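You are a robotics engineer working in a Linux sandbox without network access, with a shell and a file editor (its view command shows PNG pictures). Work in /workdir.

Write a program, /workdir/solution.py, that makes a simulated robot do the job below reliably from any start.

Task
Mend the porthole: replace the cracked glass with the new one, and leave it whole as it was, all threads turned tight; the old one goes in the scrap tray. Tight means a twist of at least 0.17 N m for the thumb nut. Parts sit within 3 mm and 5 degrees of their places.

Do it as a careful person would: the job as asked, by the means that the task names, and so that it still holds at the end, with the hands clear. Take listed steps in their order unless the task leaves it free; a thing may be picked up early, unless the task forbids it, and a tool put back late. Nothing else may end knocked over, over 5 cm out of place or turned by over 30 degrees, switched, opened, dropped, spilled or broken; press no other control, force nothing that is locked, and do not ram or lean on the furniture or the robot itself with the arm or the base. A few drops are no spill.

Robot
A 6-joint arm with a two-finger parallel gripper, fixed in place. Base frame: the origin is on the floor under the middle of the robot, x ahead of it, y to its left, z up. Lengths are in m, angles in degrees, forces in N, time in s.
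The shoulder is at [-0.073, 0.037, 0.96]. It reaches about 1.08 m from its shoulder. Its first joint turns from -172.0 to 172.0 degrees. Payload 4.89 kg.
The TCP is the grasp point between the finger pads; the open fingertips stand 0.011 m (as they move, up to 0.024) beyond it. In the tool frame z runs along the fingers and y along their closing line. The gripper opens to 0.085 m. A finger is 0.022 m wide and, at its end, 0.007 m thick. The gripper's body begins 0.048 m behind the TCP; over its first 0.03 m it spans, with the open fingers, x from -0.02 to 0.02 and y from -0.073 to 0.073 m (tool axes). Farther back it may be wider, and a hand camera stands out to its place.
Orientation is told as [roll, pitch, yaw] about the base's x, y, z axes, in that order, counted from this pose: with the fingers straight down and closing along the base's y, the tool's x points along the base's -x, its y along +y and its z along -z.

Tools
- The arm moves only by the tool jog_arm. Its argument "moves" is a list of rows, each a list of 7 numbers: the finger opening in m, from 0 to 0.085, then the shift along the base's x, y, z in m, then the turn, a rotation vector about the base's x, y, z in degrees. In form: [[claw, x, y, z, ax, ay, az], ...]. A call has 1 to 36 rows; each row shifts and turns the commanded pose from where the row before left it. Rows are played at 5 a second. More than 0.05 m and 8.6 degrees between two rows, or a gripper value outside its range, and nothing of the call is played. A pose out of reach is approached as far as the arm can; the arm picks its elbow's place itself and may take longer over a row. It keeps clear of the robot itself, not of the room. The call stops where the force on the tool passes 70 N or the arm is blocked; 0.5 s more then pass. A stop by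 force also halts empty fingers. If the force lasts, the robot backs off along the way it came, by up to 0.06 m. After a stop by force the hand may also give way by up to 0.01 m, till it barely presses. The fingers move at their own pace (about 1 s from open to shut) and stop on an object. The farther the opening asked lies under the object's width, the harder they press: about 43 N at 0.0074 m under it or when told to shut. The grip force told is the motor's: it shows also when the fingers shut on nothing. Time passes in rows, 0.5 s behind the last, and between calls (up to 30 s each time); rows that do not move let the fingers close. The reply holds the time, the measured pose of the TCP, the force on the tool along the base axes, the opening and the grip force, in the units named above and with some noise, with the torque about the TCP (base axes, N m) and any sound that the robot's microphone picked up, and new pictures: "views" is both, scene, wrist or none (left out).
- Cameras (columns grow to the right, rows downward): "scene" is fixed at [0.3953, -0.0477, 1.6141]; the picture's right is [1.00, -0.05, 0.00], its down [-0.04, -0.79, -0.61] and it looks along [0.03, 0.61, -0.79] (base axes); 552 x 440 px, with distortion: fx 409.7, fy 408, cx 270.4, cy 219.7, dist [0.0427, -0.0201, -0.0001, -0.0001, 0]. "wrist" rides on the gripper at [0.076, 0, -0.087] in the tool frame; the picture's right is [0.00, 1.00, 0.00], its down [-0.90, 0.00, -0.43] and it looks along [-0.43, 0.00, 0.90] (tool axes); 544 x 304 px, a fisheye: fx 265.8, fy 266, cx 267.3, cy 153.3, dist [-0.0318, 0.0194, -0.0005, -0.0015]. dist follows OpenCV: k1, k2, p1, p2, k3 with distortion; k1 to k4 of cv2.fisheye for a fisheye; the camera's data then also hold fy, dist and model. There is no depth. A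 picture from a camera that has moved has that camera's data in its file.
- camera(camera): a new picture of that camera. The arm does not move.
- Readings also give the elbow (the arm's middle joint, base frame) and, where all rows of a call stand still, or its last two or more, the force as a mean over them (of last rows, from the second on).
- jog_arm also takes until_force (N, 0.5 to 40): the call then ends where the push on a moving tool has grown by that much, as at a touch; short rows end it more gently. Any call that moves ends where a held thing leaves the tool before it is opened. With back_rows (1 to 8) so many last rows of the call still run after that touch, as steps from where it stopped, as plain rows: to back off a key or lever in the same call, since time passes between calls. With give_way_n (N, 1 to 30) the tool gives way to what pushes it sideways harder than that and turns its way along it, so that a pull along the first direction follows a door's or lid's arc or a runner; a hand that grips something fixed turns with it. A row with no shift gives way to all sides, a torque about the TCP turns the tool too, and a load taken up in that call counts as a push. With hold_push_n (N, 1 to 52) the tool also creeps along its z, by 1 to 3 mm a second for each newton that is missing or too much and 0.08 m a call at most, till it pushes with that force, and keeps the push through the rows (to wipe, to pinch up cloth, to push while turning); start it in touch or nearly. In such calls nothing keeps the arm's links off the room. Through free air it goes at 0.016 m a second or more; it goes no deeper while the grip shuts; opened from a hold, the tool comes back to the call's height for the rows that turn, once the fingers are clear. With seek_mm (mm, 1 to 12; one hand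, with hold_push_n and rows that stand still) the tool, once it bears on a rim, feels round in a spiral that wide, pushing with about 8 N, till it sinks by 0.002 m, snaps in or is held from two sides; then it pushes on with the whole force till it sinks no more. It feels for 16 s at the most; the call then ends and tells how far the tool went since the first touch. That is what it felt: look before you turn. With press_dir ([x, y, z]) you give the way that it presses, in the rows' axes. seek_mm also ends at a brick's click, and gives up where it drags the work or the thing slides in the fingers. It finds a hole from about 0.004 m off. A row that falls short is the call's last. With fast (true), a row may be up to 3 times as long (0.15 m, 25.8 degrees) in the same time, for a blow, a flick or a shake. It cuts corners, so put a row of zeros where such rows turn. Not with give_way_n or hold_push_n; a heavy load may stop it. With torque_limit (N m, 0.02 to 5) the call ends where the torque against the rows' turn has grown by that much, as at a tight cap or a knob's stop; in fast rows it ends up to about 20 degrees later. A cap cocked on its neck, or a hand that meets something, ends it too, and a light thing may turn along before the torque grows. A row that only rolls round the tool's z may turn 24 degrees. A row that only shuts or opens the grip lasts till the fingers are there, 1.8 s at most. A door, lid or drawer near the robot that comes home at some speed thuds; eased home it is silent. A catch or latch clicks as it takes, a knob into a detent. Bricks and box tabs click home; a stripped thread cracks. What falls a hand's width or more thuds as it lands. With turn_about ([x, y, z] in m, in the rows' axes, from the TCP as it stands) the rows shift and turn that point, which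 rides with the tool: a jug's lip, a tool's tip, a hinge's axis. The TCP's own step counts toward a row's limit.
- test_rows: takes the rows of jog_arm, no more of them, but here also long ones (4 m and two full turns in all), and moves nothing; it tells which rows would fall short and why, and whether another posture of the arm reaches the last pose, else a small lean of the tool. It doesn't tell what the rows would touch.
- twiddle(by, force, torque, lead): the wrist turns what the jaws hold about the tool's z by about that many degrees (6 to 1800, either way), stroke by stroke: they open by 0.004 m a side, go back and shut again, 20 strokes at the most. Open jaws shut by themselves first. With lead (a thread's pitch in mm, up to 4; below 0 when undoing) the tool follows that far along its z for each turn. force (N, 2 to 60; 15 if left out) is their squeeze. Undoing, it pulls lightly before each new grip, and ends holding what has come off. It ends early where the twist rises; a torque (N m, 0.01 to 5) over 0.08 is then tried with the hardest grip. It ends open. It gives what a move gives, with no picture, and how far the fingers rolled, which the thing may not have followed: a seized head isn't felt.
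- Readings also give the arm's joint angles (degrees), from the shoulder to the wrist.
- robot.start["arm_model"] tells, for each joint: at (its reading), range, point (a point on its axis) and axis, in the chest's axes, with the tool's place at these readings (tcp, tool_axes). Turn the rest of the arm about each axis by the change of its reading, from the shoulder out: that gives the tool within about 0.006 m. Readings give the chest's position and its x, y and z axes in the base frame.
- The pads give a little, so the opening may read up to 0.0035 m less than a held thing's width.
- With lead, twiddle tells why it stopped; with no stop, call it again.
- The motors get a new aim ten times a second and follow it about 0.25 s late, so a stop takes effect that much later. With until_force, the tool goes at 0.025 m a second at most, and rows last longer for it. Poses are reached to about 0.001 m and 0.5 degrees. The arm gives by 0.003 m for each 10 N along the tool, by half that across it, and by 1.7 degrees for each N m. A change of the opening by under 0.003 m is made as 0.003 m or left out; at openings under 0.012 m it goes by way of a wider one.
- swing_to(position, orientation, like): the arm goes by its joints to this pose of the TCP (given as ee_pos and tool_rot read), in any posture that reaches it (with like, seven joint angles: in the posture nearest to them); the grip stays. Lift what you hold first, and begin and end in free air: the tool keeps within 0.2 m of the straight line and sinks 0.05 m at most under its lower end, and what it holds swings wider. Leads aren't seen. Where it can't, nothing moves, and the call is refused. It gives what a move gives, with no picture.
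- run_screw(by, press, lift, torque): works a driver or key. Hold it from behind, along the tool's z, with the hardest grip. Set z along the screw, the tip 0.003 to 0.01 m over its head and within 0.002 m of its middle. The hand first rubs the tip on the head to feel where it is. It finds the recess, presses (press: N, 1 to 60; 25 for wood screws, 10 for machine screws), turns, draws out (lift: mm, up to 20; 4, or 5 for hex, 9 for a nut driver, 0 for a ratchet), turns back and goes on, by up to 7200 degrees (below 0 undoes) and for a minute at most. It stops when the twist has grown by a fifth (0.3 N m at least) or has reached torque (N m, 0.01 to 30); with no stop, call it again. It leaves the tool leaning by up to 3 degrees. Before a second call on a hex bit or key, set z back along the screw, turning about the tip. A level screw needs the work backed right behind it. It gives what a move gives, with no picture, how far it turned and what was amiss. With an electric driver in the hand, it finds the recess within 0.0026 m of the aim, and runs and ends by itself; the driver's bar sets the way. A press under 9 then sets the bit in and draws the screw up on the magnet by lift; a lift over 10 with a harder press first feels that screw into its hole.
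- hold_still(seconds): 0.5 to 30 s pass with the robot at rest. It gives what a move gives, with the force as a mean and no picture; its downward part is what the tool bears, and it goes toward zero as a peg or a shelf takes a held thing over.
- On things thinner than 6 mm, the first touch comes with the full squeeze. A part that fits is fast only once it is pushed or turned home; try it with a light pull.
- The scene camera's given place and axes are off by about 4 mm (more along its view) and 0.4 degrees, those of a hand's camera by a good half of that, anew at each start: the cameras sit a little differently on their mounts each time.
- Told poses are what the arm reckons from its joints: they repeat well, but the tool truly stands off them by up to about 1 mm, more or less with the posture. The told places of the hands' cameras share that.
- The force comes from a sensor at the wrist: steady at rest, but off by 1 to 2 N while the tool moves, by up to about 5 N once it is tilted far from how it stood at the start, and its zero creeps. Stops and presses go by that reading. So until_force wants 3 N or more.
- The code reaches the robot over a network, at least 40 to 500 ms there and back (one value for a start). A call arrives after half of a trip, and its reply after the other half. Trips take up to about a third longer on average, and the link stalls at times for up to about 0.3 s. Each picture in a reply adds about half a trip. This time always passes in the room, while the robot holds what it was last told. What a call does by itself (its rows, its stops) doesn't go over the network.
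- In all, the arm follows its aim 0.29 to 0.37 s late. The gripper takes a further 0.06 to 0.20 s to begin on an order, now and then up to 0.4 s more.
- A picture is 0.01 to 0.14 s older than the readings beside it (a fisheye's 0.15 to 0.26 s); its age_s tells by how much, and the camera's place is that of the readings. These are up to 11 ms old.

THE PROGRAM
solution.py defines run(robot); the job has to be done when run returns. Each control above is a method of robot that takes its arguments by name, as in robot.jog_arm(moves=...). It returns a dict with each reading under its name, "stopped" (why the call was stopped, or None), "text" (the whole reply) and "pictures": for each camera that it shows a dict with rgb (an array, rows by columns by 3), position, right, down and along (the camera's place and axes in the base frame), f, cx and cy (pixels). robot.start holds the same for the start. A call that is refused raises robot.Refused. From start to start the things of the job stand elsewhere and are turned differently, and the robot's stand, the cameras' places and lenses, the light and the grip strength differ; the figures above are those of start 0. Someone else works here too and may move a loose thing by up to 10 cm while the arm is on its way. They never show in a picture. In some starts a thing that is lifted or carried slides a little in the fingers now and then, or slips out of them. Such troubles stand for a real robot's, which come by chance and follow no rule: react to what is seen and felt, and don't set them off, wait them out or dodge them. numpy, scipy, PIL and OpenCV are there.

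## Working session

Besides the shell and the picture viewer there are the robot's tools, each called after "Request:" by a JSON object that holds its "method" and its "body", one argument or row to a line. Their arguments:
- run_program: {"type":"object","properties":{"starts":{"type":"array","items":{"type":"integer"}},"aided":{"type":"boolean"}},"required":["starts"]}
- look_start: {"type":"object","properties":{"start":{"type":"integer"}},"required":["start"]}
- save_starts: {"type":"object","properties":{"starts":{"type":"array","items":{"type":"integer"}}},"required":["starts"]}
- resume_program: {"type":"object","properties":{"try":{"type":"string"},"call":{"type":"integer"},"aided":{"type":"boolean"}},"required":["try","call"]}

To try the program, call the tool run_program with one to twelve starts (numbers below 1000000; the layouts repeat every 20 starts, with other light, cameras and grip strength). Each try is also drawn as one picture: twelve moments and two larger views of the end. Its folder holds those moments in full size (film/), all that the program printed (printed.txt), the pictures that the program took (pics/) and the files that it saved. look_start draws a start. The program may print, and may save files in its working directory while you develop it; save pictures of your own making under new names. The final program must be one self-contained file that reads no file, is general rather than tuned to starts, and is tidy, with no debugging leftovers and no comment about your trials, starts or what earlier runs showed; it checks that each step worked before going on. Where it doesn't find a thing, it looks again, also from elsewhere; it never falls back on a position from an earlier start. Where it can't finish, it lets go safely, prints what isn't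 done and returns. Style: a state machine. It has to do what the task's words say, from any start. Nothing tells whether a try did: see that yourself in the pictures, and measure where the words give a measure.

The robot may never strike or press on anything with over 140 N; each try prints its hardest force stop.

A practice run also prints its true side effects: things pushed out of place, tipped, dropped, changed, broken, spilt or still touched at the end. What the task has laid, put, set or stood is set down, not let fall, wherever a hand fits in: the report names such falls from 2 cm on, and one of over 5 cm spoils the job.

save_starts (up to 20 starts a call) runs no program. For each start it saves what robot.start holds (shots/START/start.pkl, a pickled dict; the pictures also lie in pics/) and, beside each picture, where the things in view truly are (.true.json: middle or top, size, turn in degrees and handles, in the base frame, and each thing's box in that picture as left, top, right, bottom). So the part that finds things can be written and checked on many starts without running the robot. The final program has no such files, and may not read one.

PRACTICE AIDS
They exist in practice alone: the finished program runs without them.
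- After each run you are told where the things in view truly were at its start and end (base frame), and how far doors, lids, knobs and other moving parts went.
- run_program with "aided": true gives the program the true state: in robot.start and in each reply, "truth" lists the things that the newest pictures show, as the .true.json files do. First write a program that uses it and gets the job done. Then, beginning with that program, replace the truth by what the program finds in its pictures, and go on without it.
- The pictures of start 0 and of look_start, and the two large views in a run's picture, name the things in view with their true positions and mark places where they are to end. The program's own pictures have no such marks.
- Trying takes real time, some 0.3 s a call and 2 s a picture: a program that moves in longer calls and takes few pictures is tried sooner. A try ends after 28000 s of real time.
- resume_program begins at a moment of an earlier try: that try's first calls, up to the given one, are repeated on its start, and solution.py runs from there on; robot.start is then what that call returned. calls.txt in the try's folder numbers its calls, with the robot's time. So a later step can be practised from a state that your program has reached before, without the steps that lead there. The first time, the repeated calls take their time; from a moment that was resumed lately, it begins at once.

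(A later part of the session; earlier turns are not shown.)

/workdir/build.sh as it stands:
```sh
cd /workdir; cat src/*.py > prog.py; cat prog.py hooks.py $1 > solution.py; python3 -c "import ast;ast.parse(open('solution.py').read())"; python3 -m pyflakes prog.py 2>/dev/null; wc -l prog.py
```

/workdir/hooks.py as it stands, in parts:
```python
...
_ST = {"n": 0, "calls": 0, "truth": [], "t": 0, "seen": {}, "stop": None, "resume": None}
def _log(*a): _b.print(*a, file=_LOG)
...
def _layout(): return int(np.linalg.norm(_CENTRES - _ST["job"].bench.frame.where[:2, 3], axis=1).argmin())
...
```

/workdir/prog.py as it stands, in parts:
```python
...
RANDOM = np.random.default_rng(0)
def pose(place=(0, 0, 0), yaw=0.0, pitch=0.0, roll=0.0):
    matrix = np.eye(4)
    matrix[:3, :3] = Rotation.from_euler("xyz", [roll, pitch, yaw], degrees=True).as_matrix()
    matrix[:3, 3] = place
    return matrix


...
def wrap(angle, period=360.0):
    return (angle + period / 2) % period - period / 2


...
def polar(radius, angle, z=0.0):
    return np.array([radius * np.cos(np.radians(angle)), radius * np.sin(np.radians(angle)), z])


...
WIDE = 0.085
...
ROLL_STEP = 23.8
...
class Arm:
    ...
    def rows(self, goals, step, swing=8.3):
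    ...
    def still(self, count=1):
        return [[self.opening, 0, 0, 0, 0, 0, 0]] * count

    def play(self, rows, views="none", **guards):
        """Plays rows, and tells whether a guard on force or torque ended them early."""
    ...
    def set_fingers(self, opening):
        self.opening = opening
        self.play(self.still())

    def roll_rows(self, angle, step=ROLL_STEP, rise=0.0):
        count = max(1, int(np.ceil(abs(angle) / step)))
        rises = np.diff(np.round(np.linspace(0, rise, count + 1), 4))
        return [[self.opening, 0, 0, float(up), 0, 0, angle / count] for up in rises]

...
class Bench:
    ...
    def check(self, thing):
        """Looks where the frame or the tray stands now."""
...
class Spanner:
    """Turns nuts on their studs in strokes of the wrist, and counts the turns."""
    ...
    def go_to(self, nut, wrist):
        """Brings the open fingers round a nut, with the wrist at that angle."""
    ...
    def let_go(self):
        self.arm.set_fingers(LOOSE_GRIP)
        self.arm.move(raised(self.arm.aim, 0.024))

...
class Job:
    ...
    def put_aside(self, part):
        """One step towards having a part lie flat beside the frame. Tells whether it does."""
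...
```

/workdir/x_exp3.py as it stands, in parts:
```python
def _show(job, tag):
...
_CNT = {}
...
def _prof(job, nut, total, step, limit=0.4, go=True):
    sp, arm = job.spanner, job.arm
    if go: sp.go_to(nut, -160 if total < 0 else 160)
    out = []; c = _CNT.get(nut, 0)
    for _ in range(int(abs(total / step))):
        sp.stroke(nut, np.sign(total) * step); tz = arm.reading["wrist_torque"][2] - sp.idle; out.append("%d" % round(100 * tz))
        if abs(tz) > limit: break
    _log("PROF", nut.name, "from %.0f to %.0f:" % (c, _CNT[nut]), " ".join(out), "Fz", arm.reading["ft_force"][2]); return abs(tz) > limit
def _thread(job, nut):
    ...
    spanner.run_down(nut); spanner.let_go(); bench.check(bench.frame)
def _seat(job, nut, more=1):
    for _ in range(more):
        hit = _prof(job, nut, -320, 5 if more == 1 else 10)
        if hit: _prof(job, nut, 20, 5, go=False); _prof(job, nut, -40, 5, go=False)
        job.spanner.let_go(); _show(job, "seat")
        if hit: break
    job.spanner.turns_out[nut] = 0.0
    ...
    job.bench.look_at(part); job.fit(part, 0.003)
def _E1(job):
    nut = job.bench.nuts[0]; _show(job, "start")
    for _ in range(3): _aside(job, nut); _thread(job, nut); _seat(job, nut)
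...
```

View /workdir/v/a.png

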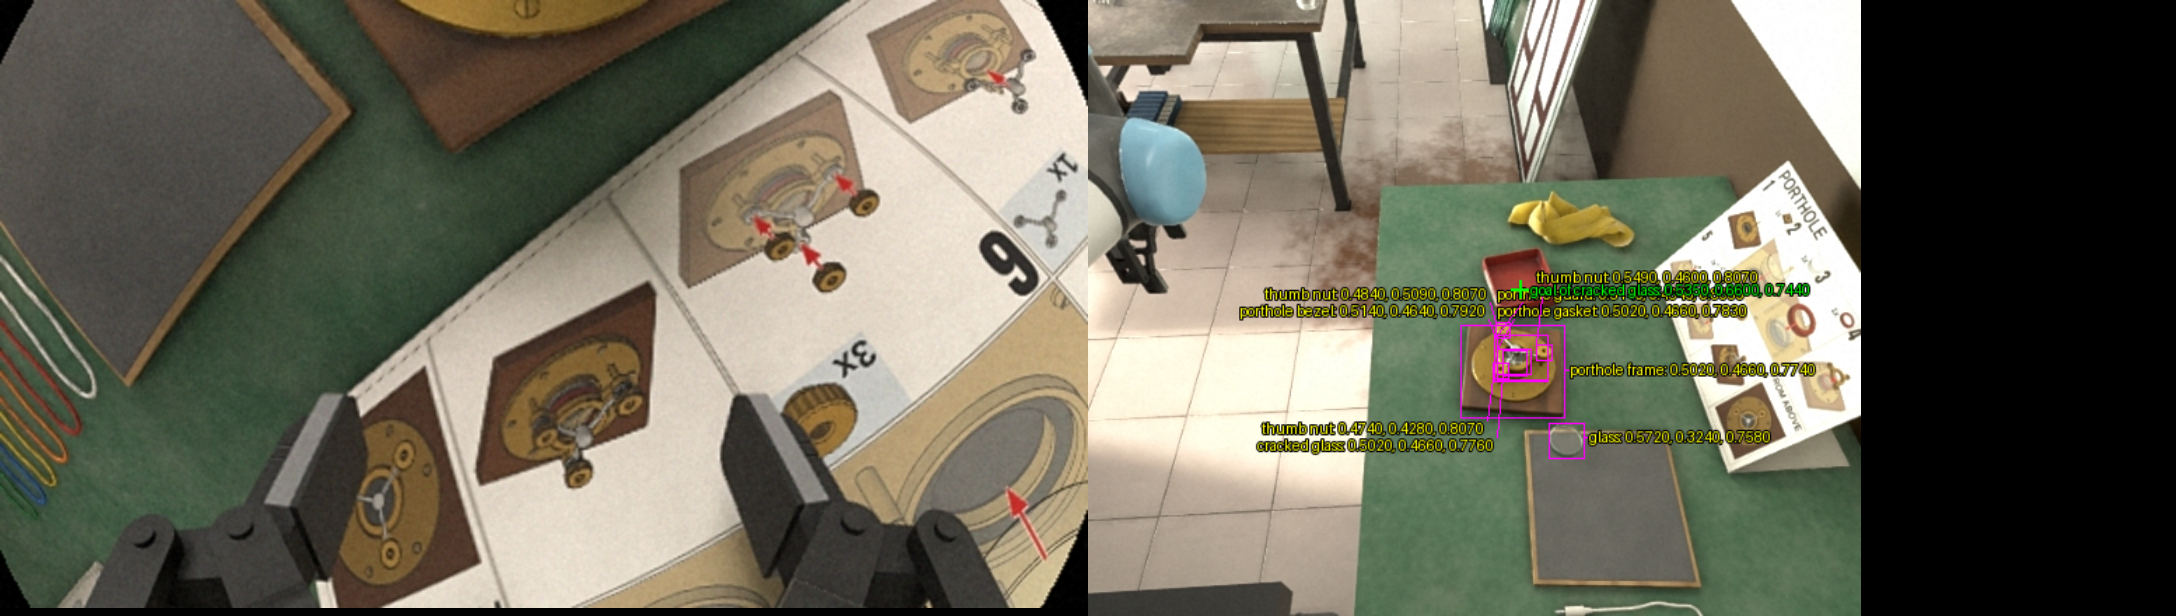

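```bash
cd /workdir && python3 - <<'E'
s=open('x_exp3.py').read()
s=s[:s.index('def _E1(job)')]+'''
_MODE = {0: "noglass", 1: "noguard", 2: "alone", 6: "even", 9: "parked", 11: "glassonly", 12: "twiddle", 13: "alone", 10: "twiddle"}
def _after(name, fn):
    f = getattr(Job, name)
    def g(self):
        r = f(self)
        if r is None or r.__name__ != name: r = fn(self) or r
        return r
    g.__name__ = name; setattr(Job, name, g)
def _deep(job, nut, strokes, step=10):
    for _ in range(strokes):
        job.spanner.turns_out[nut] = 0.0
        nut.seat = pose(nut.seat[:3, 3] * (1, 1, 0) + (0, 0, 0.06 - max(0, _CNT[nut] - 2160) / 360000))
        _prof(job, nut, -320, step, limit=9); hit = max(_ST["tz"][-20:]) > 30
        if hit: _prof(job, nut, 30, 5, go=False, limit=9); _prof(job, nut, -45, 5, go=False, limit=9)
        job.spanner.let_go(); _show(job, "seat")
        if hit and max(_ST["tz"][-5:]) > 25: break
def _tw(job, nut, by):
    arm, sp = job.arm, job.spanner
    sp.go_to(nut, -100)
    arm.reading = o = arm.robot.twiddle(by=by, force=20, torque=0.3, lead=1); arm.aim = arm.hand
    _log("PROF twiddle", nut.name, o["ee_pos"][2], o["text"].split("chest axes")[1].replace("\\n", " | ")[50:]); sp.turns_out[nut] = 0.0; sp.let_go(); _show(job, "tw")
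def fit_nuts(job):
    mode, nuts = _MODE[_layout()], job.bench.nuts
    if mode == "even":
        for nut in nuts:
            if not nut.fitted: _thread(job, nut)
        for total in (-100, -20, -20, -20, -20, -30, -30, -30, -45, -45):
            for nut in nuts: _prof(job, nut, total, 5, limit=9); job.spanner.let_go()
            _show(job, "round")
    elif mode == "twiddle":
        for nut in nuts:
            if not nut.fitted: _thread(job, nut); _tw(job, nut, 1500)
        for nut in nuts: _tw(job, nut, 500)
        for nut in nuts: _prof(job, nut, 40, 5, limit=9); job.spanner.let_go()
    else:
        _thread(job, nuts[0]); _deep(job, nuts[0], 6)
Job.fit_nuts = fit_nuts
def _old(j):
    if _MODE[_layout()] == "parked":
        while not j.put_aside(j.bench.old_glass): pass
        return j.fit_nuts
_after("remove_bezel", _old)
_after("scrap_old_glass", lambda j: j.fit_nuts if _MODE[_layout()] == "noglass" else None)
_after("fit_new_glass", lambda j: j.fit_nuts if _MODE[_layout()] == "glassonly" else None)
_after("fit_bezel", lambda j: j.fit_nuts if _MODE[_layout()] == "noguard" else None)
TIME_LIMIT = 1100
'''
open('x_exp5.py','w').write(s)
E
bash build.sh x_exp5.py
```

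```text
1735 prog.py
```

Request:
{"method": "run_program", "body": {
  "starts": [300,301,302,306,309,311,312,313],
  "aided": true
}}

```text
start 300: the program ran to its end; ended at 870 s after 429 calls; force stops 0; side effects: none; picture: runs/021_start300/film.png
truly, at the start (base frame, m): porthole frame middle [0.502, 0.466, 0.774], turned -97.0 degrees; glass middle [0.572, 0.324, 0.758], turned -171.0 degrees; porthole gasket middle [0.502, 0.466, 0.783], turned -97.0 degrees; porthole bezel middle [0.514, 0.464, 0.792], turned -97.0 degrees; porthole guard middle [0.514, 0.464, 0.806], turned -97.0 degrees; thumb nut middle [0.549, 0.46, 0.807], turned -97.0 degrees; thumb nut middle [0.484, 0.509, 0.807], turned -97.0 degrees; thumb nut middle [0.474, 0.428, 0.807], turned -97.0 degrees; cracked glass middle [0.502, 0.466, 0.776], turned -97.0 degrees; scrap top [0.535, 0.66, 0.744], turned -78.0 degrees; porthole parts board middle [0.618, 0.229, 0.745], turned -93.0 degrees; white plug middle [0.546, 0.085, 0.746], turned -90.0 degrees
truly, at the end (base frame, m): porthole frame middle [0.484, 0.472, 0.774], turned -102.0 degrees; glass middle [0.572, 0.324, 0.758], turned -171.0 degrees; porthole gasket middle [0.67, 0.546, 0.744], turned -98.0 degrees; porthole bezel middle [0.682, 0.544, 0.752], turned -98.0 degrees; porthole guard middle [0.355, 0.525, 0.75], turned -78.0 degrees; thumb nut middle [0.53, 0.463, 0.807], turned 133.0 degrees; thumb nut middle [0.446, 0.594, 0.747], turned -70.0 degrees; thumb nut middle [0.47, 0.347, 0.747], turned -53.0 degrees; cracked glass middle [0.535, 0.661, 0.752], turned -79.0 degrees; scrap top [0.535, 0.66, 0.744], turned -78.0 degrees; scrap tray middle [0.535, 0.66, 0.756], turned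 -78.0 degrees; porthole parts board middle [0.618, 0.229, 0.745], turned -93.0 degrees; duster middle [0.648, 0.819, 0.76], its own corners [[0.53, 0.824, 0.741], [0.651, 0.878, 0.741], [0.76, 0.739, 0.765], [0.728, 0.833, 0.758]], 21% lying open; white plug middle [0.546, 0.085, 0.746], turned -90.0 degrees; leaflet middle [0.91, 0.479, 0.873], turned -89.0 degrees; white plug middle [0.546, 0.055, 0.746], turned -90.0 degrees
cpu 27 2 notes; estore(job, _pk.load(open(_ST["resume"], "rb"))) if _ST["resume"] else job.find_porthole)
         ~~~~~~~^^^^^^^^^^^^^^^^^^^^^^^^^^^^^^^^^^^^^^^^^^^^^^^^^^^^^^^^^^^^^^^^^^^^^^^^^^^^^^^^^^^^^^^^^^^^
  File "solution.py", line 1543, in run
    state = state()
  File "solution.py", line 1901, in fit_nuts
    mode, nuts = _MODE[_layout()], job.bench.nuts
                 ~~~~~^^^^^^^^^^^
KeyError: 5

start 301: the program ran to its end; ended at 692 s after 251 calls; force stops 0; side effects: none; picture: runs/021_start301/film.png
truly, at the start (base frame, m): porthole frame middle [0.531, 0.366, 0.774], turned -84.0 degrees; glass middle [0.69, 0.198, 0.758], turned -148.0 degrees; porthole gasket middle [0.531, 0.366, 0.783], turned -84.0 degrees; porthole bezel middle [0.543, 0.367, 0.792], turned -84.0 degrees; porthole guard middle [0.543, 0.367, 0.806], turned -84.0 degrees; thumb nut middle [0.578, 0.371, 0.807], turned -84.0 degrees; thumb nut middle [0.504, 0.405, 0.807], turned -84.0 degrees; thumb nut middle [0.512, 0.324, 0.807], turned -84.0 degrees; cracked glass middle [0.531, 0.366, 0.776], turned -84.0 degrees; scrap top [0.621, 0.577, 0.744], turned -106.0 degrees; scrap tray middle [0.621, 0.577, 0.756], turned -106.0 degrees
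truly, at the end (base frame, m): porthole frame middle [0.531, 0.367, 0.774], turned -84.0 degrees; glass middle [0.531, 0.367, 0.776], turned -142.0 degrees; porthole gasket middle [0.531, 0.367, 0.784], turned -85.0 degrees; porthole bezel middle [0.543, 0.368, 0.792], turned -85.0 degrees; porthole guard middle [0.392, 0.272, 0.75], turned -85.0 degrees; thumb nut middle [0.578, 0.371, 0.807], turned 123.0 degrees; thumb nut middle [0.507, 0.487, 0.747], turned -50.0 degrees; thumb nut middle [0.523, 0.247, 0.747], turned -58.0 degrees; cracked glass middle [0.62, 0.578, 0.752], turned -17.0 degrees; scrap top [0.621, 0.577, 0.744], turned -106.0 degrees; scrap tray middle [0.621, 0.577, 0.756], turned -106.0 degrees; porthole parts board middle [0.691, 0.132, 0.745], turned -92.0 degrees; leaflet middle [0.948, 0.351, 0.873], turned -89.0 degrees; duster middle [0.698, 0.719, 0.76], its own corners [[0.58, 0.724, 0.741], [0.701, 0.778, 0.741], [0.81, 0.639, 0.765], [0.778, 0.733, 0.758]], 21% lying open; white plug middle [0.596, -0.015, 0.746], turned -90.0 degrees
cpu 31 1 notes; 688 Done: the porthole has its new glass and is tight; the old g

start 302: the program ran to its end; ended at 947 s after 344 calls; force stops 0; side effects: none; picture: runs/021_start302/film.png
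truly, at the start (base frame, m): porthole frame middle [0.573, 0.47, 0.774], turned -78.0 degrees; glass middle [0.557, 0.308, 0.755], turned -69.0 degrees; porthole gasket middle [0.573, 0.47, 0.783], turned -78.0 degrees; porthole bezel middle [0.585, 0.473, 0.792], turned -78.0 degrees; porthole guard middle [0.585, 0.473, 0.806], turned -78.0 degrees; thumb nut middle [0.619, 0.48, 0.807], turned -78.0 degrees; thumb nut middle [0.542, 0.505, 0.807], turned -78.0 degrees; thumb nut middle [0.559, 0.426, 0.807], turned -78.0 degrees; cracked glass middle [0.573, 0.47, 0.776], turned -78.0 degrees; scrap top [0.672, 0.661, 0.744], turned -96.0 degrees; porthole parts board middle [0.675, 0.23, 0.745], turned -90.0 degrees; white plug middle [0.596, 0.085, 0.746], turned -90.0 degrees; white plug middle [0.596, 0.055, 0.746], turned -90.0 degrees; scrap tray middle [0.672, 0.661, 0.756], turned -96.0 degrees; red plug middle [0.598, 0.025, 0.746], turned -90.0 degrees
truly, at the end (base frame, m): porthole frame middle [0.573, 0.47, 0.774], turned -78.0 degrees; glass middle [0.572, 0.47, 0.776], turned -72.0 degrees; porthole gasket middle [0.572, 0.471, 0.787], turned -78.0 degrees; porthole bezel middle [0.585, 0.473, 0.794], turned -78.0 degrees; porthole guard middle [0.585, 0.474, 0.808], turned -78.0 degrees; thumb nut middle [0.619, 0.48, 0.805], turned 55.0 degrees; thumb nut middle [0.525, 0.583, 0.747], turned -42.0 degrees; thumb nut middle [0.461, 0.415, 0.747], turned -47.0 degrees; cracked glass middle [0.673, 0.661, 0.752], turned -97.0 degrees; scrap top [0.672, 0.661, 0.744], turned -96.0 degrees; scrap tray middle [0.672, 0.661, 0.756], turned -96.0 degrees; porthole parts board middle [0.675, 0.23, 0.745], turned -90.0 degrees; leaflet middle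 [0.949, 0.459, 0.873], turned -94.0 degrees; duster middle [0.698, 0.819, 0.76], its own corners [[0.58, 0.824, 0.741], [0.701, 0.878, 0.741], [0.81, 0.739, 0.765], [0.778, 0.833, 0.758]], 21% lying open; white plug middle [0.596, 0.085, 0.746], turned -90.0 degrees
cpu 35 1 notes; 943 Done: the porthole has its new glass and is tight; the old g

start 306: the program ran to its end; ended at 1557 s after 647 calls; force stops 0; side effects: none; picture: runs/021_start306/film.png
truly, at the start (base frame, m): porthole frame middle [0.567, 0.465, 0.774], turned -85.0 degrees; glass middle [0.671, 0.29, 0.758], turned 87.0 degrees; porthole gasket middle [0.567, 0.465, 0.783], turned -85.0 degrees; porthole bezel middle [0.579, 0.466, 0.792], turned -85.0 degrees; porthole guard middle [0.579, 0.466, 0.806], turned -85.0 degrees; thumb nut middle [0.614, 0.469, 0.807], turned -85.0 degrees; thumb nut middle [0.54, 0.503, 0.807], turned -85.0 degrees; thumb nut middle [0.547, 0.422, 0.807], turned -85.0 degrees; cracked glass middle [0.567, 0.465, 0.776], turned -85.0 degrees; scrap top [0.625, 0.659, 0.744], turned -93.0 degrees
truly, at the end (base frame, m): porthole frame middle [0.566, 0.465, 0.774], turned -85.0 degrees; glass middle [0.567, 0.465, 0.776], turned 92.0 degrees; porthole gasket middle [0.567, 0.465, 0.783], turned -85.0 degrees; porthole bezel middle [0.579, 0.466, 0.792], turned -85.0 degrees; porthole guard middle [0.578, 0.466, 0.806], turned -84.0 degrees; thumb nut middle [0.613, 0.469, 0.807], turned 50.0 degrees; thumb nut middle [0.539, 0.503, 0.807], turned 107.0 degrees; thumb nut middle [0.547, 0.422, 0.807], turned 83.0 degrees; cracked glass middle [0.625, 0.659, 0.752], turned -94.0 degrees; scrap top [0.625, 0.659, 0.744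], turned -93.0 degrees; scrap tray middle [0.625, 0.659, 0.756], turned -93.0 degrees; porthole parts board middle [0.631, 0.224, 0.745], turned -90.0 degrees; leaflet middle [0.891, 0.399, 0.873], turned -91.0 degrees; duster middle [0.648, 0.819, 0.76], its own corners [[0.53, 0.824, 0.741], [0.651, 0.878, 0.741], [0.76, 0.739, 0.765], [0.728, 0.833, 0.758]], 21% lying open; white plug middle [0.546, 0.085, 0.746], turned -90.0 degrees; white lead middle [0.648, 0.07, 0.743]
cpu 41 1 notes; 1552 Done: the porthole has its new glass and is tight; the old g

start 309: the program ran to its end; ended at 823 s after 428 calls; force stops 0; side effects: none; picture: runs/021_start309/film.png
truly, at the start (base frame, m): porthole frame middle [0.623, 0.471, 0.774], turned -100.0 degrees; glass middle [0.626, 0.318, 0.758], turned 102.0 degrees; porthole gasket middle [0.623, 0.471, 0.783], turned -100.0 degrees; porthole bezel middle [0.634, 0.468, 0.792], turned -100.0 degrees; porthole guard middle [0.634, 0.468, 0.806], turned -100.0 degrees; thumb nut middle [0.669, 0.462, 0.807], turned -100.0 degrees; thumb nut middle [0.607, 0.515, 0.807], turned -100.0 degrees; thumb nut middle [0.592, 0.435, 0.807], turned -100.0 degrees; cracked glass middle [0.623, 0.471, 0.776], turned -100.0 degrees; scrap top [0.591, 0.675, 0.744], turned -83.0 degrees
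truly, at the end (base frame, m): porthole frame middle [0.643, 0.502, 0.774], turned -151.0 degrees; glass middle [0.626, 0.318, 0.758], turned 102.0 degrees; porthole gasket middle [0.462, 0.59, 0.744], turned -101.0 degrees; porthole bezel middle [0.474, 0.588, 0.752], turned -101.0 degrees; porthole guard middle [0.483, 0.348, 0.75], turned -101.0 degrees; thumb nut middle [0.666, 0.46, 0.807], turned 83.0 degrees; thumb nut middle [0.509, 0.524, 0.747], turned -61.0 degrees; thumb nut middle [0.494, 0.438, 0.747], turned -57.0 degrees; cracked glass middle [0.751, 0.397, 0.748], turned -101.0 degrees; scrap top [0.591, 0.675, 0.744], turned -83.0 degrees; scrap tray middle [0.591, 0.675, 0.756], turned -83.0 degrees; leaflet middle [0.918, 0.49, 0.873], turned -89.0 degrees; porthole parts board middle [0.665, 0.236, 0.745], turned -90.0 degrees; duster middle [0.698, 0.819, 0.76], its own corners [[0.58, 0.824, 0.741], [0.701, 0.878, 0.741], [0.81, 0.739, 0.765], [0.778, 0.833, 0.758]], 21% lying open
cpu 27 1 notes; 819 Done: the porthole has its new glass and is tight; the old g

start 311: the program ran to its end; ended at 947 s after 472 calls; force stops 0; side effects: none; picture: runs/021_start311/film.png
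truly, at the start (base frame, m): porthole frame middle [0.533, 0.475, 0.774], turned -91.0 degrees; glass middle [0.576, 0.344, 0.757], turned 107.0 degrees; porthole gasket middle [0.533, 0.475, 0.783], turned -91.0 degrees; porthole bezel middle [0.545, 0.475, 0.792], turned -91.0 degrees; porthole guard middle [0.545, 0.475, 0.806], turned -91.0 degrees; thumb nut middle [0.58, 0.475, 0.807], turned -91.0 degrees; thumb nut middle [0.51, 0.517, 0.807], turned -91.0 degrees; thumb nut middle [0.509, 0.435, 0.807], turned -91.0 degrees; cracked glass middle [0.533, 0.475, 0.776], turned -91.0 degrees; scrap top [0.534, 0.684, 0.744], turned -101.0 degrees; white plug middle [0.546, 0.055, 0.746], turned -90.0 degrees; red plug middle [0.548, 0.025, 0.746], turned -90.0 degrees; white plug middle [0.546, 0.085, 0.746], turned -90.0 degrees; red plug middle [0.548, -0.005, 0.746], turned -90.0 degrees; orange plug middle [0.548, -0.035, 0.746], turned -90.0 degrees; white lead middle [0.648, 0.07, 0.743]
truly, at the end (base frame, m): porthole frame middle [0.535, 0.493, 0.774], turned -116.0 degrees; glass middle [0.535, 0.493, 0.776], turned 142.0 degrees; porthole gasket middle [0.39, 0.347, 0.744], turned -91.0 degrees; porthole bezel middle [0.401, 0.347, 0.752], turned -91.0 degrees; porthole guard middle [0.377, 0.476, 0.75], turned -91.0 degrees; thumb nut middle [0.577, 0.473, 0.807], turned 114.0 degrees; thumb nut middle [0.461, 0.597, 0.747], turned -34.0 degrees; thumb nut middle [0.477, 0.356, 0.747], turned -47.0 degrees; cracked glass middle [0.534, 0.686, 0.752], turned -12.0 degrees; scrap top [0.534, 0.684, 0.744], turned -101.0 degrees; scrap tray middle [0.534, 0.684, 0.756], turned -101.0 degrees; porthole parts board middle [0.625, 0.23, 0.745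], turned -90.0 degrees; leaflet middle [0.906, 0.466, 0.873], turned -89.0 degrees; duster middle [0.648, 0.819, 0.76], its own corners [[0.53, 0.824, 0.741], [0.651, 0.878, 0.741], [0.76, 0.739, 0.765], [0.728, 0.833, 0.758]], 21% lying open
cpu 35 4 notes; 943 Done: the porthole has its new glass and is tight; the old g

start 312: the program ran to its end; ended at 1302 s after 393 calls; force stops 0; side effects: none; picture: runs/021_start312/film.png
truly, at the start (base frame, m): porthole frame middle [0.641, 0.427, 0.774], turned -85.0 degrees; glass middle [0.651, 0.276, 0.758], turned -47.0 degrees; porthole gasket middle [0.641, 0.427, 0.783], turned -85.0 degrees; porthole bezel middle [0.653, 0.428, 0.792], turned -85.0 degrees; porthole guard middle [0.653, 0.428, 0.806], turned -85.0 degrees; thumb nut middle [0.688, 0.431, 0.807], turned -85.0 degrees; thumb nut middle [0.615, 0.466, 0.807], turned -85.0 degrees; thumb nut middle [0.621, 0.385, 0.807], turned -85.0 degrees; cracked glass middle [0.641, 0.427, 0.776], turned -85.0 degrees; scrap top [0.619, 0.616, 0.744], turned -97.0 degrees; white plug middle [0.546, 0.035, 0.746], turned -90.0 degrees; white plug middle [0.546, 0.005, 0.746], turned -90.0 degrees; red plug middle [0.548, -0.025, 0.746], turned -90.0 degrees; porthole parts board middle [0.643, 0.196, 0.745], turned -94.0 degrees; white lead middle [0.648, 0.02, 0.743]; red plug middle [0.548, -0.055, 0.746], turned -90.0 degrees
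truly, at the end (base frame, m): porthole frame middle [0.641, 0.427, 0.774], turned -85.0 degrees; glass middle [0.64, 0.427, 0.776], turned -70.0 degrees; porthole gasket middle [0.639, 0.427, 0.785], turned -85.0 degrees; porthole bezel middle [0.654, 0.429, 0.793], turned -85.0 degrees; porthole guard middle [0.654, 0.429, 0.807], turned -86.0 degrees; thumb nut middle [0.688, 0.431, 0.806], turned 37.0 degrees; thumb nut middle [0.614, 0.466, 0.81], turned 116.0 degrees; thumb nut middle [0.621, 0.385, 0.81], turned -146.0 degrees; cracked glass middle [0.62, 0.616, 0.752], turned -148.0 degrees; scrap top [0.619, 0.616, 0.744], turned -97.0 degrees; porthole parts board middle [0.643, 0.196, 0.745], turned -94.0 degrees; scrap tray middle [0.619, 0.616, 0.756], turned -97.0 degrees; leaflet middle [0.916, 0.396, 0.873], turned -88.0 degrees; white plug middle [0.546, 0.035, 0.746], turned -90.0 degrees; white lead middle [0.648, 0.02, 0.743]; duster middle [0.648, 0.769, 0.76], its own corners [[0.53, 0.774, 0.741], [0.651, 0.828, 0.741], [0.76, 0.689, 0.765], [0.728, 0.783, 0.758]], 21% lying open
cpu 48 3 notes; 1298 Done: the porthole has its new glass and is tight; the old g

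start 313: the program ran to its end; ended at 924 s after 397 calls; force stops 0; side effects: none; picture: runs/021_start313/film.png
truly, at the start (base frame, m): porthole frame middle [0.465, 0.461, 0.774], turned -98.0 degrees; glass middle [0.578, 0.311, 0.758], turned 36.0 degrees; porthole gasket middle [0.465, 0.461, 0.783], turned -98.0 degrees; porthole bezel middle [0.477, 0.46, 0.792], turned -98.0 degrees; porthole guard middle [0.477, 0.46, 0.806], turned -98.0 degrees; thumb nut middle [0.511, 0.455, 0.807], turned -98.0 degrees; thumb nut middle [0.447, 0.505, 0.807], turned -98.0 degrees; thumb nut middle [0.436, 0.424, 0.807], turned -98.0 degrees; cracked glass middle [0.465, 0.461, 0.776], turned -98.0 degrees; scrap top [0.623, 0.669, 0.744], turned -108.0 degrees
truly, at the end (base frame, m): porthole frame middle [0.465, 0.461, 0.774], turned -98.0 degrees; glass middle [0.464, 0.461, 0.776], turned 28.0 degrees; porthole gasket middle [0.464, 0.462, 0.788], turned -98.0 degrees; porthole bezel middle [0.476, 0.46, 0.794], turned -98.0 degrees; porthole guard middle [0.478, 0.46, 0.809], turned -98.0 degrees; thumb nut middle [0.511, 0.455, 0.805], turned -26.0 degrees; thumb nut middle [0.457, 0.581, 0.747], turned -69.0 degrees; thumb nut middle [0.4, 0.349, 0.747], turned -51.0 degrees; cracked glass middle [0.624, 0.67, 0.752], turned -18.0 degrees; scrap top [0.623, 0.669, 0.744], turned -108.0 degrees; scrap tray middle [0.623, 0.669, 0.756], turned -108.0 degrees; porthole parts board middle [0.625, 0.23, 0.745], turned -90.0 degrees; leaflet middle [0.883, 0.489, 0.873], turned -82.0 degrees; white plug middle [0.546, 0.085, 0.746], turned -90.0 degrees; duster middle [0.648, 0.819, 0.76], its own corners [[0.53, 0.824, 0.741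], [0.651, 0.878, 0.741], [0.76, 0.739, 0.765], [0.728, 0.833, 0.758]], 21% lying open
cpu 35 1 notes; 920 Done: the porthole has its new glass and is tight; the old g
```

```bash
cd /workdir; for s in 300 301 309 311; do echo "=== $s"; grep "^PROF.* nut from\|^##" runs/021_start$s/log.txt | cut -c6-200 | head -2; done;  for s in 302 313 312; do echo "=== $s"; grep "^PROF\|^##" runs/021_start$s/log.txt | cut -c6-220 | sed 's/\[0\.[0-9]*, 0\.[0-9]*, \(0\.[0-9]*\)\]/\1/g'; done; echo == 306; grep "^PROF" runs/021_start306/log.txt | cut -c6-200 | sed 's/\[(.*//; s/ Fz.*//' | tail -40
```

```text
=== 300
first nut from 2031 to 2350: 3 1 3 2 3 2 2 2 2 3 5 16 24 28 17 20 28 15 20 28 10 20 25 16 20 26 15 19 28 16 22 28 Fz 0.0
first nut from 2350 to 2669: 21 27 16 19 26 15 21 27 14 20 27 15 20 26 15 21 27 15 21 25 14 20 27 12 20 27 14 19 24 15 20 25 Fz -0.3
=== 301
first nut from 2030 to 2350: -1 1 1 0 1 0 2 0 2 3 6 15 23 39 25 8 37 27 7 39 26 10 39 26 10 39 25 8 38 26 10 39 Fz 0.2
first nut from 2350 to 2321: -27 -27 -25 -15 -12 -9 Fz -0.5
=== 309
first nut from 2030 to 2349: 2 2 2 4 3 3 3 3 3 2 8 18 24 34 15 35 34 15 34 35 15 32 34 10 34 33 14 34 33 11 32 32 Fz 0.3
first nut from 2349 to 2320: -15 -15 -26 -23 -19 -14 Fz 0.2
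=== 311
443 fit new glass: the fingers met something on their way to the new glass
463 fit new glass: the fingers met something on their way to the new glass
=== 302
catches first nut 0.2 True
first nut from 2031 to 2350: 1 0 3 1 2 -2 4 3 4 2 4 4 1 5 3 4 5 3 4 3 2 3 4 3 3 2 4 3 5 3 5 2 Fz -2.2
NUTS seat ['-63 z807', '-', '-'] [('gasket', 0.784, 1), ('bezel', 0.792, 2), ('guard', 0.807, 2)]
first nut from 2350 to 2670: 2 3 3 4 4 3 1 3 2 3 5 3 -2 3 5 2 4 4 3 8 3 4 4 4 4 4 3 5 8 4 1 4 Fz -1.6
NUTS seat ['-23 z806', '-', '-'] [('gasket', 0.786, 5), ('bezel', 0.793, 5), ('guard', 0.808, 5)]
first nut from 2670 to 2990: 4 3 4 4 5 8 3 1 5 6 5 4 7 5 25 10 22 3 8 11 11 34 14 4 9 9 6 0 27 5 12 10 Fz 1.6
first nut from 2990 to 2961: -4 -8 -8 -8 -7 -12 Fz 1.7
first nut from 2961 to 3005: 4 3 1 6 10 8 7 5 32 Fz 1.6
NUTS seat ['55 z805', '-', '-'] [('gasket', 0.787, 8), ('bezel', 0.794, 8), ('guard', 0.808, 8)]
943 Done: the porthole has its new glass and is tight; the old glass is in the tray.
=== 313
catches first nut -0.4 True
first nut from 2031 to 2350: 2 2 3 4 2 4 2 3 3 1 3 2 2 2 3 1 3 4 3 3 3 3 3 3 3 3 4 5 4 4 5 5 Fz -2.5
NUTS seat ['-53 z807', '-', '-'] [('gasket', 0.784, 2), ('bezel', 0.792, 2), ('guard', 0.807, 2)]
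first nut from 2350 to 2670: 2 4 3 4 6 4 3 5 4 3 5 3 4 7 3 4 4 4 3 5 3 5 7 3 4 5 4 3 3 6 4 8 Fz -2.9
NUTS seat ['-13 z806', '-', '-'] [('gasket', 0.786, 5), ('bezel', 0.793, 6), ('guard', 0.808, 6)]
first nut from 2670 to 2989: 3 2 4 4 2 3 3 5 14 3 4 4 5 4 5 4 6 9 28 8 5 11 9 44 31 15 8 6 12 14 33 34 Fz 0.7
first nut from 2989 to 2960: -13 -12 -5 -3 -5 -6 Fz -0.1
first nut from 2960 to 3004: 8 7 8 24 34 8 5 6 11 Fz 0.2
NUTS seat ['57 z805', '-', '-'] [('gasket', 0.787, 8), ('bezel', 0.794, 8), ('guard', 0.808, 8)]
first nut from 3004 to 3324: 10 15 41 26 11 48 31 16 23 9 12 21 33 34 17 36 37 19 22 38 22 28 38 23 21 17 19 29 7 48 30 6 Fz 0.8
first nut from 3324 to 3295: -13 -11 -39 -36 -29 -21 Fz 0.0
first nut from 3295 to 3339: 19 7 7 28 21 6 25 50 39 Fz -0.4
NUTS seat ['-26 z805', '-', '-'] [('gasket', 0.788, 9), ('bezel', 0.794, 9), ('guard', 0.809, 9)]
920 Done: the porthole has its new glass and is tight; the old glass is in the tray.
=== 312
436 scrap old glass: the held part slipped out of the fingers
517 fit new glass: the fingers did not close on the new glass
catches first nut -0.0 True
twiddle first nut 0.83 0]] | fingers rolled: 572.0 | strokes: 5 | stopped: the twist at the wrist rose to the torque asked for
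NUTS tw ['6 z806', '-', '-'] [('gasket', 0.786, 5), ('bezel', 0.793, 5), ('guard', 0.808, 5)]
catches second nut 0.5 True
twiddle second nut 0.8319 0]] | fingers rolled: 1.0 | strokes: 2 | stopped: the twist at the wrist rose to the torque asked for
NUTS tw ['20 z806', '-99 z811', '-'] [('gasket', 0.785, 4), ('bezel', 0.793, 4), ('guard', 0.807, 4)]
catches third nut 0.5 True
twiddle third nut 0.8319 0]] | fingers rolled: 28.0 | strokes: 2 | stopped: the twist at the wrist rose to the torque asked for
NUTS tw ['40 z806', '-89 z811', '-162 z810'] [('gasket', 0.785, 3), ('bezel', 0.793, 3), ('guard', 0.807, 3)]
twiddle first nut 0.8316 0]] | fingers rolled: 9.0 | strokes: 2 | stopped: the twist at the wrist rose to the torque asked for
NUTS tw ['39 z806', '-88 z811', '-161 z810'] [('gasket', 0.785, 3), ('bezel', 0.793, 3), ('guard', 0.807, 3)]
twiddle second nut 0.8312 0]] | fingers rolled: 218.0 | strokes: 4 | stopped: the twist at the wrist rose to the torque asked for
NUTS tw ['39 z806', '74 z810', '-157 z810'] [('gasket', 0.785, 3), ('bezel', 0.793, 3), ('guard', 0.807, 3)]
twiddle third nut 0.831 0]] | fingers rolled: 0.0 | strokes: 2 | stopped: the twist at the wrist rose to the torque asked for
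NUTS tw ['39 z806', '78 z810', '-161 z810'] [('gasket', 0.785, 3), ('bezel', 0.793, 3), ('guard', 0.807, 3)]
first nut from 2031 to 1991: 6 -17 -40 -33 -27 -15 -9 -19 Fz -1.0
second nut from 2030 to 1991: 0 -7 -7 -5 -5 -12 -13 -14 Fz -1.0
third nut from 2030 to 1991: -18 -17 -13 3 -17 -26 -23 -6 Fz -1.5
1298 Done: the porthole has its new glass and is tight; the old glass is in the tray.
== 306
first nut from 2030 to 2130: 1 5 2 4 3 5 2 5 3 3 4 5 3 5 4 2 3 3 2 2
second nut from 2031 to 2130: 1 0 1 2 0 1 1 0 1 0 -1 2 1 0 2 1 0 1 0 3
third nut from 2030 to 2130: 1 2 3 4 0 1 3 4 2 4 4 2 2 2 2 2 4 3 8 7
NUTS round ['150 z808', '164 z807', '148 z807'] 
first nut from 2130 to 2149: 4 10 26 5
second nut from 2130 to 2150: 3 4 4 7
third nut from 2130 to 2150: 1 3 7 5
NUTS round ['130 z807', '144 z807', '128 z807'] 
first nut from 2149 to 2169: 2 3 2 5
second nut from 2150 to 2170: 8 10 14 16
third nut from 2150 to 2169: 7 11 16 27
NUTS round ['110 z807', '128 z807', '109 z807'] 
first nut from 2169 to 2188: 2 6 14 28
second nut from 2170 to 2190: 28 27 19 10
third nut from 2169 to 2189: 18 39 40 31
NUTS round ['97 z807', '125 z807', '106 z807'] 
first nut from 2188 to 2208: 18 19 9 22
second nut from 2190 to 2209: 27 29 21 12
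third nut from 2189 to 2208: 8 34 43 29
NUTS round ['95 z807', '125 z807', '99 z807'] 
first nut from 2208 to 2237: 20 19 7 19 34 37
second nut from 2209 to 2238: 37 31 20 11 14 36
third nut from 2208 to 2237: 5 4 24 32 38 43
NUTS round ['94 z807', '124 z807', '89 z807'] 
first nut from 2237 to 2266: 23 22 14 13 31 19
second nut from 2238 to 2268: 32 31 24 15 9 32
third nut from 2237 to 2266: 25 29 19 11 19 36
NUTS round ['87 z807', '123 z807', '88 z807'] 
first nut from 2266 to 2295: 11 19 28 25 34 38
second nut from 2268 to 2297: 34 32 26 15 10 31
third nut from 2266 to 2296: 26 30 24 10 9 28
NUTS round ['59 z807', '122 z807', '87 z807'] 
first nut from 2295 to 2340: 28 22 15 7 4 38 44 40 31
second nut from 2297 to 2341: 37 34 27 18 11 23 42 38 23
third nut from 2296 to 2340: 32 31 23 15 9 31 42 32 26
NUTS round ['52 z807', '110 z807', '85 z807'] 
first nut from 2340 to 2384: 17 38 34 24 13 4 27 45 35
second nut from 2341 to 2386: -11 21 45 39 31 24 14 10 32
third nut from 2340 to 2385: 46 34 21 18 10 21 42 38 29
NUTS round ['50 z807', '107 z807', '83 z807'] 
```

```bash
cd /workdir && python3 - <<'E'
s=open('x_exp3.py').read()
s=s[:s.index('def _seat(job')]+'''
_Y = {}
def _count(job, tag):
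    job.arm.opening = WIDE
    for _ in range(2):
        job.bench.check(job.bench.frame)
        ts = [min([t for t in _ST["truth"] if t["name"] == "thumb nut"], key=lambda t: np.linalg.norm(np.array(t["centre"]) - n.where[:3, 3])) for n in job.bench.nuts]
        if len({id(t) for t in ts}) == 3: break
    fy = [t for t in _ST["truth"] if t["name"] == "porthole frame"][0]["yaw"]
    for n, t in zip(job.bench.nuts, ts):
        y = t["yaw"] - fy
        _Y[n] = (y, _CNT[n] - 2160) if n not in _Y else (y, _Y[n][1] + wrap(_Y[n][0] - y))
    _log("PROF COUNT", tag, [round(_Y[n][1]) for n in job.bench.nuts], "frame", fy, "t=%.0f" % _ST["t"])
def _grip(job, nut, wrist):
    sp, arm = job.spanner, job.arm
    sp.turns_out[nut] = 0.0; sp.go_to(nut, wrist); arm.set_fingers(nut.squeeze)
def _turn(job, nut, angle, step=ROLL_STEP, wrist=None, **k):
    _grip(job, nut, np.sign(angle) * min(160, abs(angle) / 2) + 25 * (RANDOM.random() - 0.5) if wrist is None else wrist)
    job.arm.play(job.arm.roll_rows(angle, step), **k); job.spanner.let_go()
def _level(job):
    for _ in range(8):
        far = [n for n in job.bench.nuts if abs(_Y[n][1] + 35) > 12]
        if not far: break
        for n in sorted(far, key=lambda n: -_Y[n][1]): _turn(job, n, np.clip(_Y[n][1] + 35, -150, 150))
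        _count(job, "level")
def _rounds(job, name, fn, rounds):
    for r in range(rounds):
        for n in job.bench.nuts: fn(job, n)
        _count(job, name)
    for n in job.bench.nuts:
        job.spanner.turns_out[n] = 0.0; job.spanner.go_to(n, 0)
        _prof(job, n, 30, 5, limit=9, go=False); _prof(job, n, -50, 5, limit=9, go=False); job.spanner.let_go()
    _count(job, "tested")
def _normal(job, n): _turn(job, n, -60)
def _slow(job, n): _turn(job, n, -60, 4)
def _fast(job, n):
    try: _turn(job, n, -140, 70, fast=True)
    except job.arm.robot.Refused as e: _log("PROF refused", e); _turn(job, n, -75, 25, fast=True)
def _rock(job, n):
    _grip(job, n, -60); a = job.arm
    a.play((a.roll_rows(-48) + a.still() + a.roll_rows(24) + a.still()) * 3 + a.roll_rows(-48)); job.spanner.let_go()
def _wiggle(job, n):
    _grip(job, n, -40); a = job.arm; rows = []; last = np.zeros(3)
    for i in range(1, 17):
        now = polar(0.0015, 100 * i) * (i < 16); rows.append([a.opening, *np.round(now - last, 4).tolist(), 0, 0, -5]); last = now
    a.play(rows); job.spanner.let_go()
def _push(job, n): _turn(job, n, -70, 12, hold_push_n=8)
def _pull(job, n):
    _grip(job, n, -40); a = job.arm
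    a.play([[a.opening, 0, 0, 0.0016, 0, 0, 0]] + a.roll_rows(-70, 12)); job.spanner.let_go()
def _twid(job, n):
    a = job.arm; job.spanner.turns_out[n] = 0.0; job.spanner.go_to(n, -60)
    a.reading = o = a.robot.twiddle(by=70, force=60, torque=0.6, lead=1); a.aim = a.hand
    _log("PROF twiddle", o["text"].split("chest axes")[1].replace("\\n", " | ")[56:]); job.spanner.let_go()
def _relieve(job, n):
    others = [m for m in job.bench.nuts if m is not n]
    for m in others: _turn(job, m, 35)
    _turn(job, n, -60, 12)
    for m in others: _turn(job, m, -60, 12)
def _regrip(job, n):
    a = job.arm; _grip(job, n, -40); rows = []
    for i in range(4):
        rows += a.roll_rows(-22, 11) + a.still() + [[0.03, 0, 0, 0, 0, 0, 0]] + [[n.squeeze, 0, 0, 0, 0, 0, 0]]
    a.play(rows); job.spanner.let_go()
_PLAN = {0: [(_normal, 9), (_fast, 7)], 1: [(_fast, 9), (_rock, 6)], 2: [(_rock, 7), (_wiggle, 7)], 6: [(_wiggle, 8), (_push, 7)], 9: [(_push, 8), (_pull, 7)],
         11: [(_pull, 8), (_twid, 6)], 12: [(_twid, 7), (_normal, 8)], 13: [(_normal, 2), (_relieve, 4)], 10: [(_normal, 2), (_relieve, 4)], 7: [(_regrip, 6), (_slow, 7)]}
def tighten_nuts(job):
    _count(job, "start"); plan = _ST.setdefault("plan", _PLAN[_ST["lay"]])
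    while plan:
        fn, rounds = plan.pop(0)
        if fn is not _relieve: _level(job)
        _rounds(job, fn.__name__, fn, rounds)
Job.tighten_nuts = tighten_nuts
def _ft(self, f=Job.find_tray): _ST.setdefault("lay", _layout()); return f(self)
_ft.__name__ = "find_tray"; Job.find_tray = _ft
def _cat(self, nut, f=Spanner.catches): _CNT[nut] = 0; return f(self, nut)
Spanner.catches = _cat
TIME_LIMIT = 1500
'''
open('x_exp6.py','w').write(s)
E
bash build.sh x_exp6.py
```

```text
1735 prog.py
```

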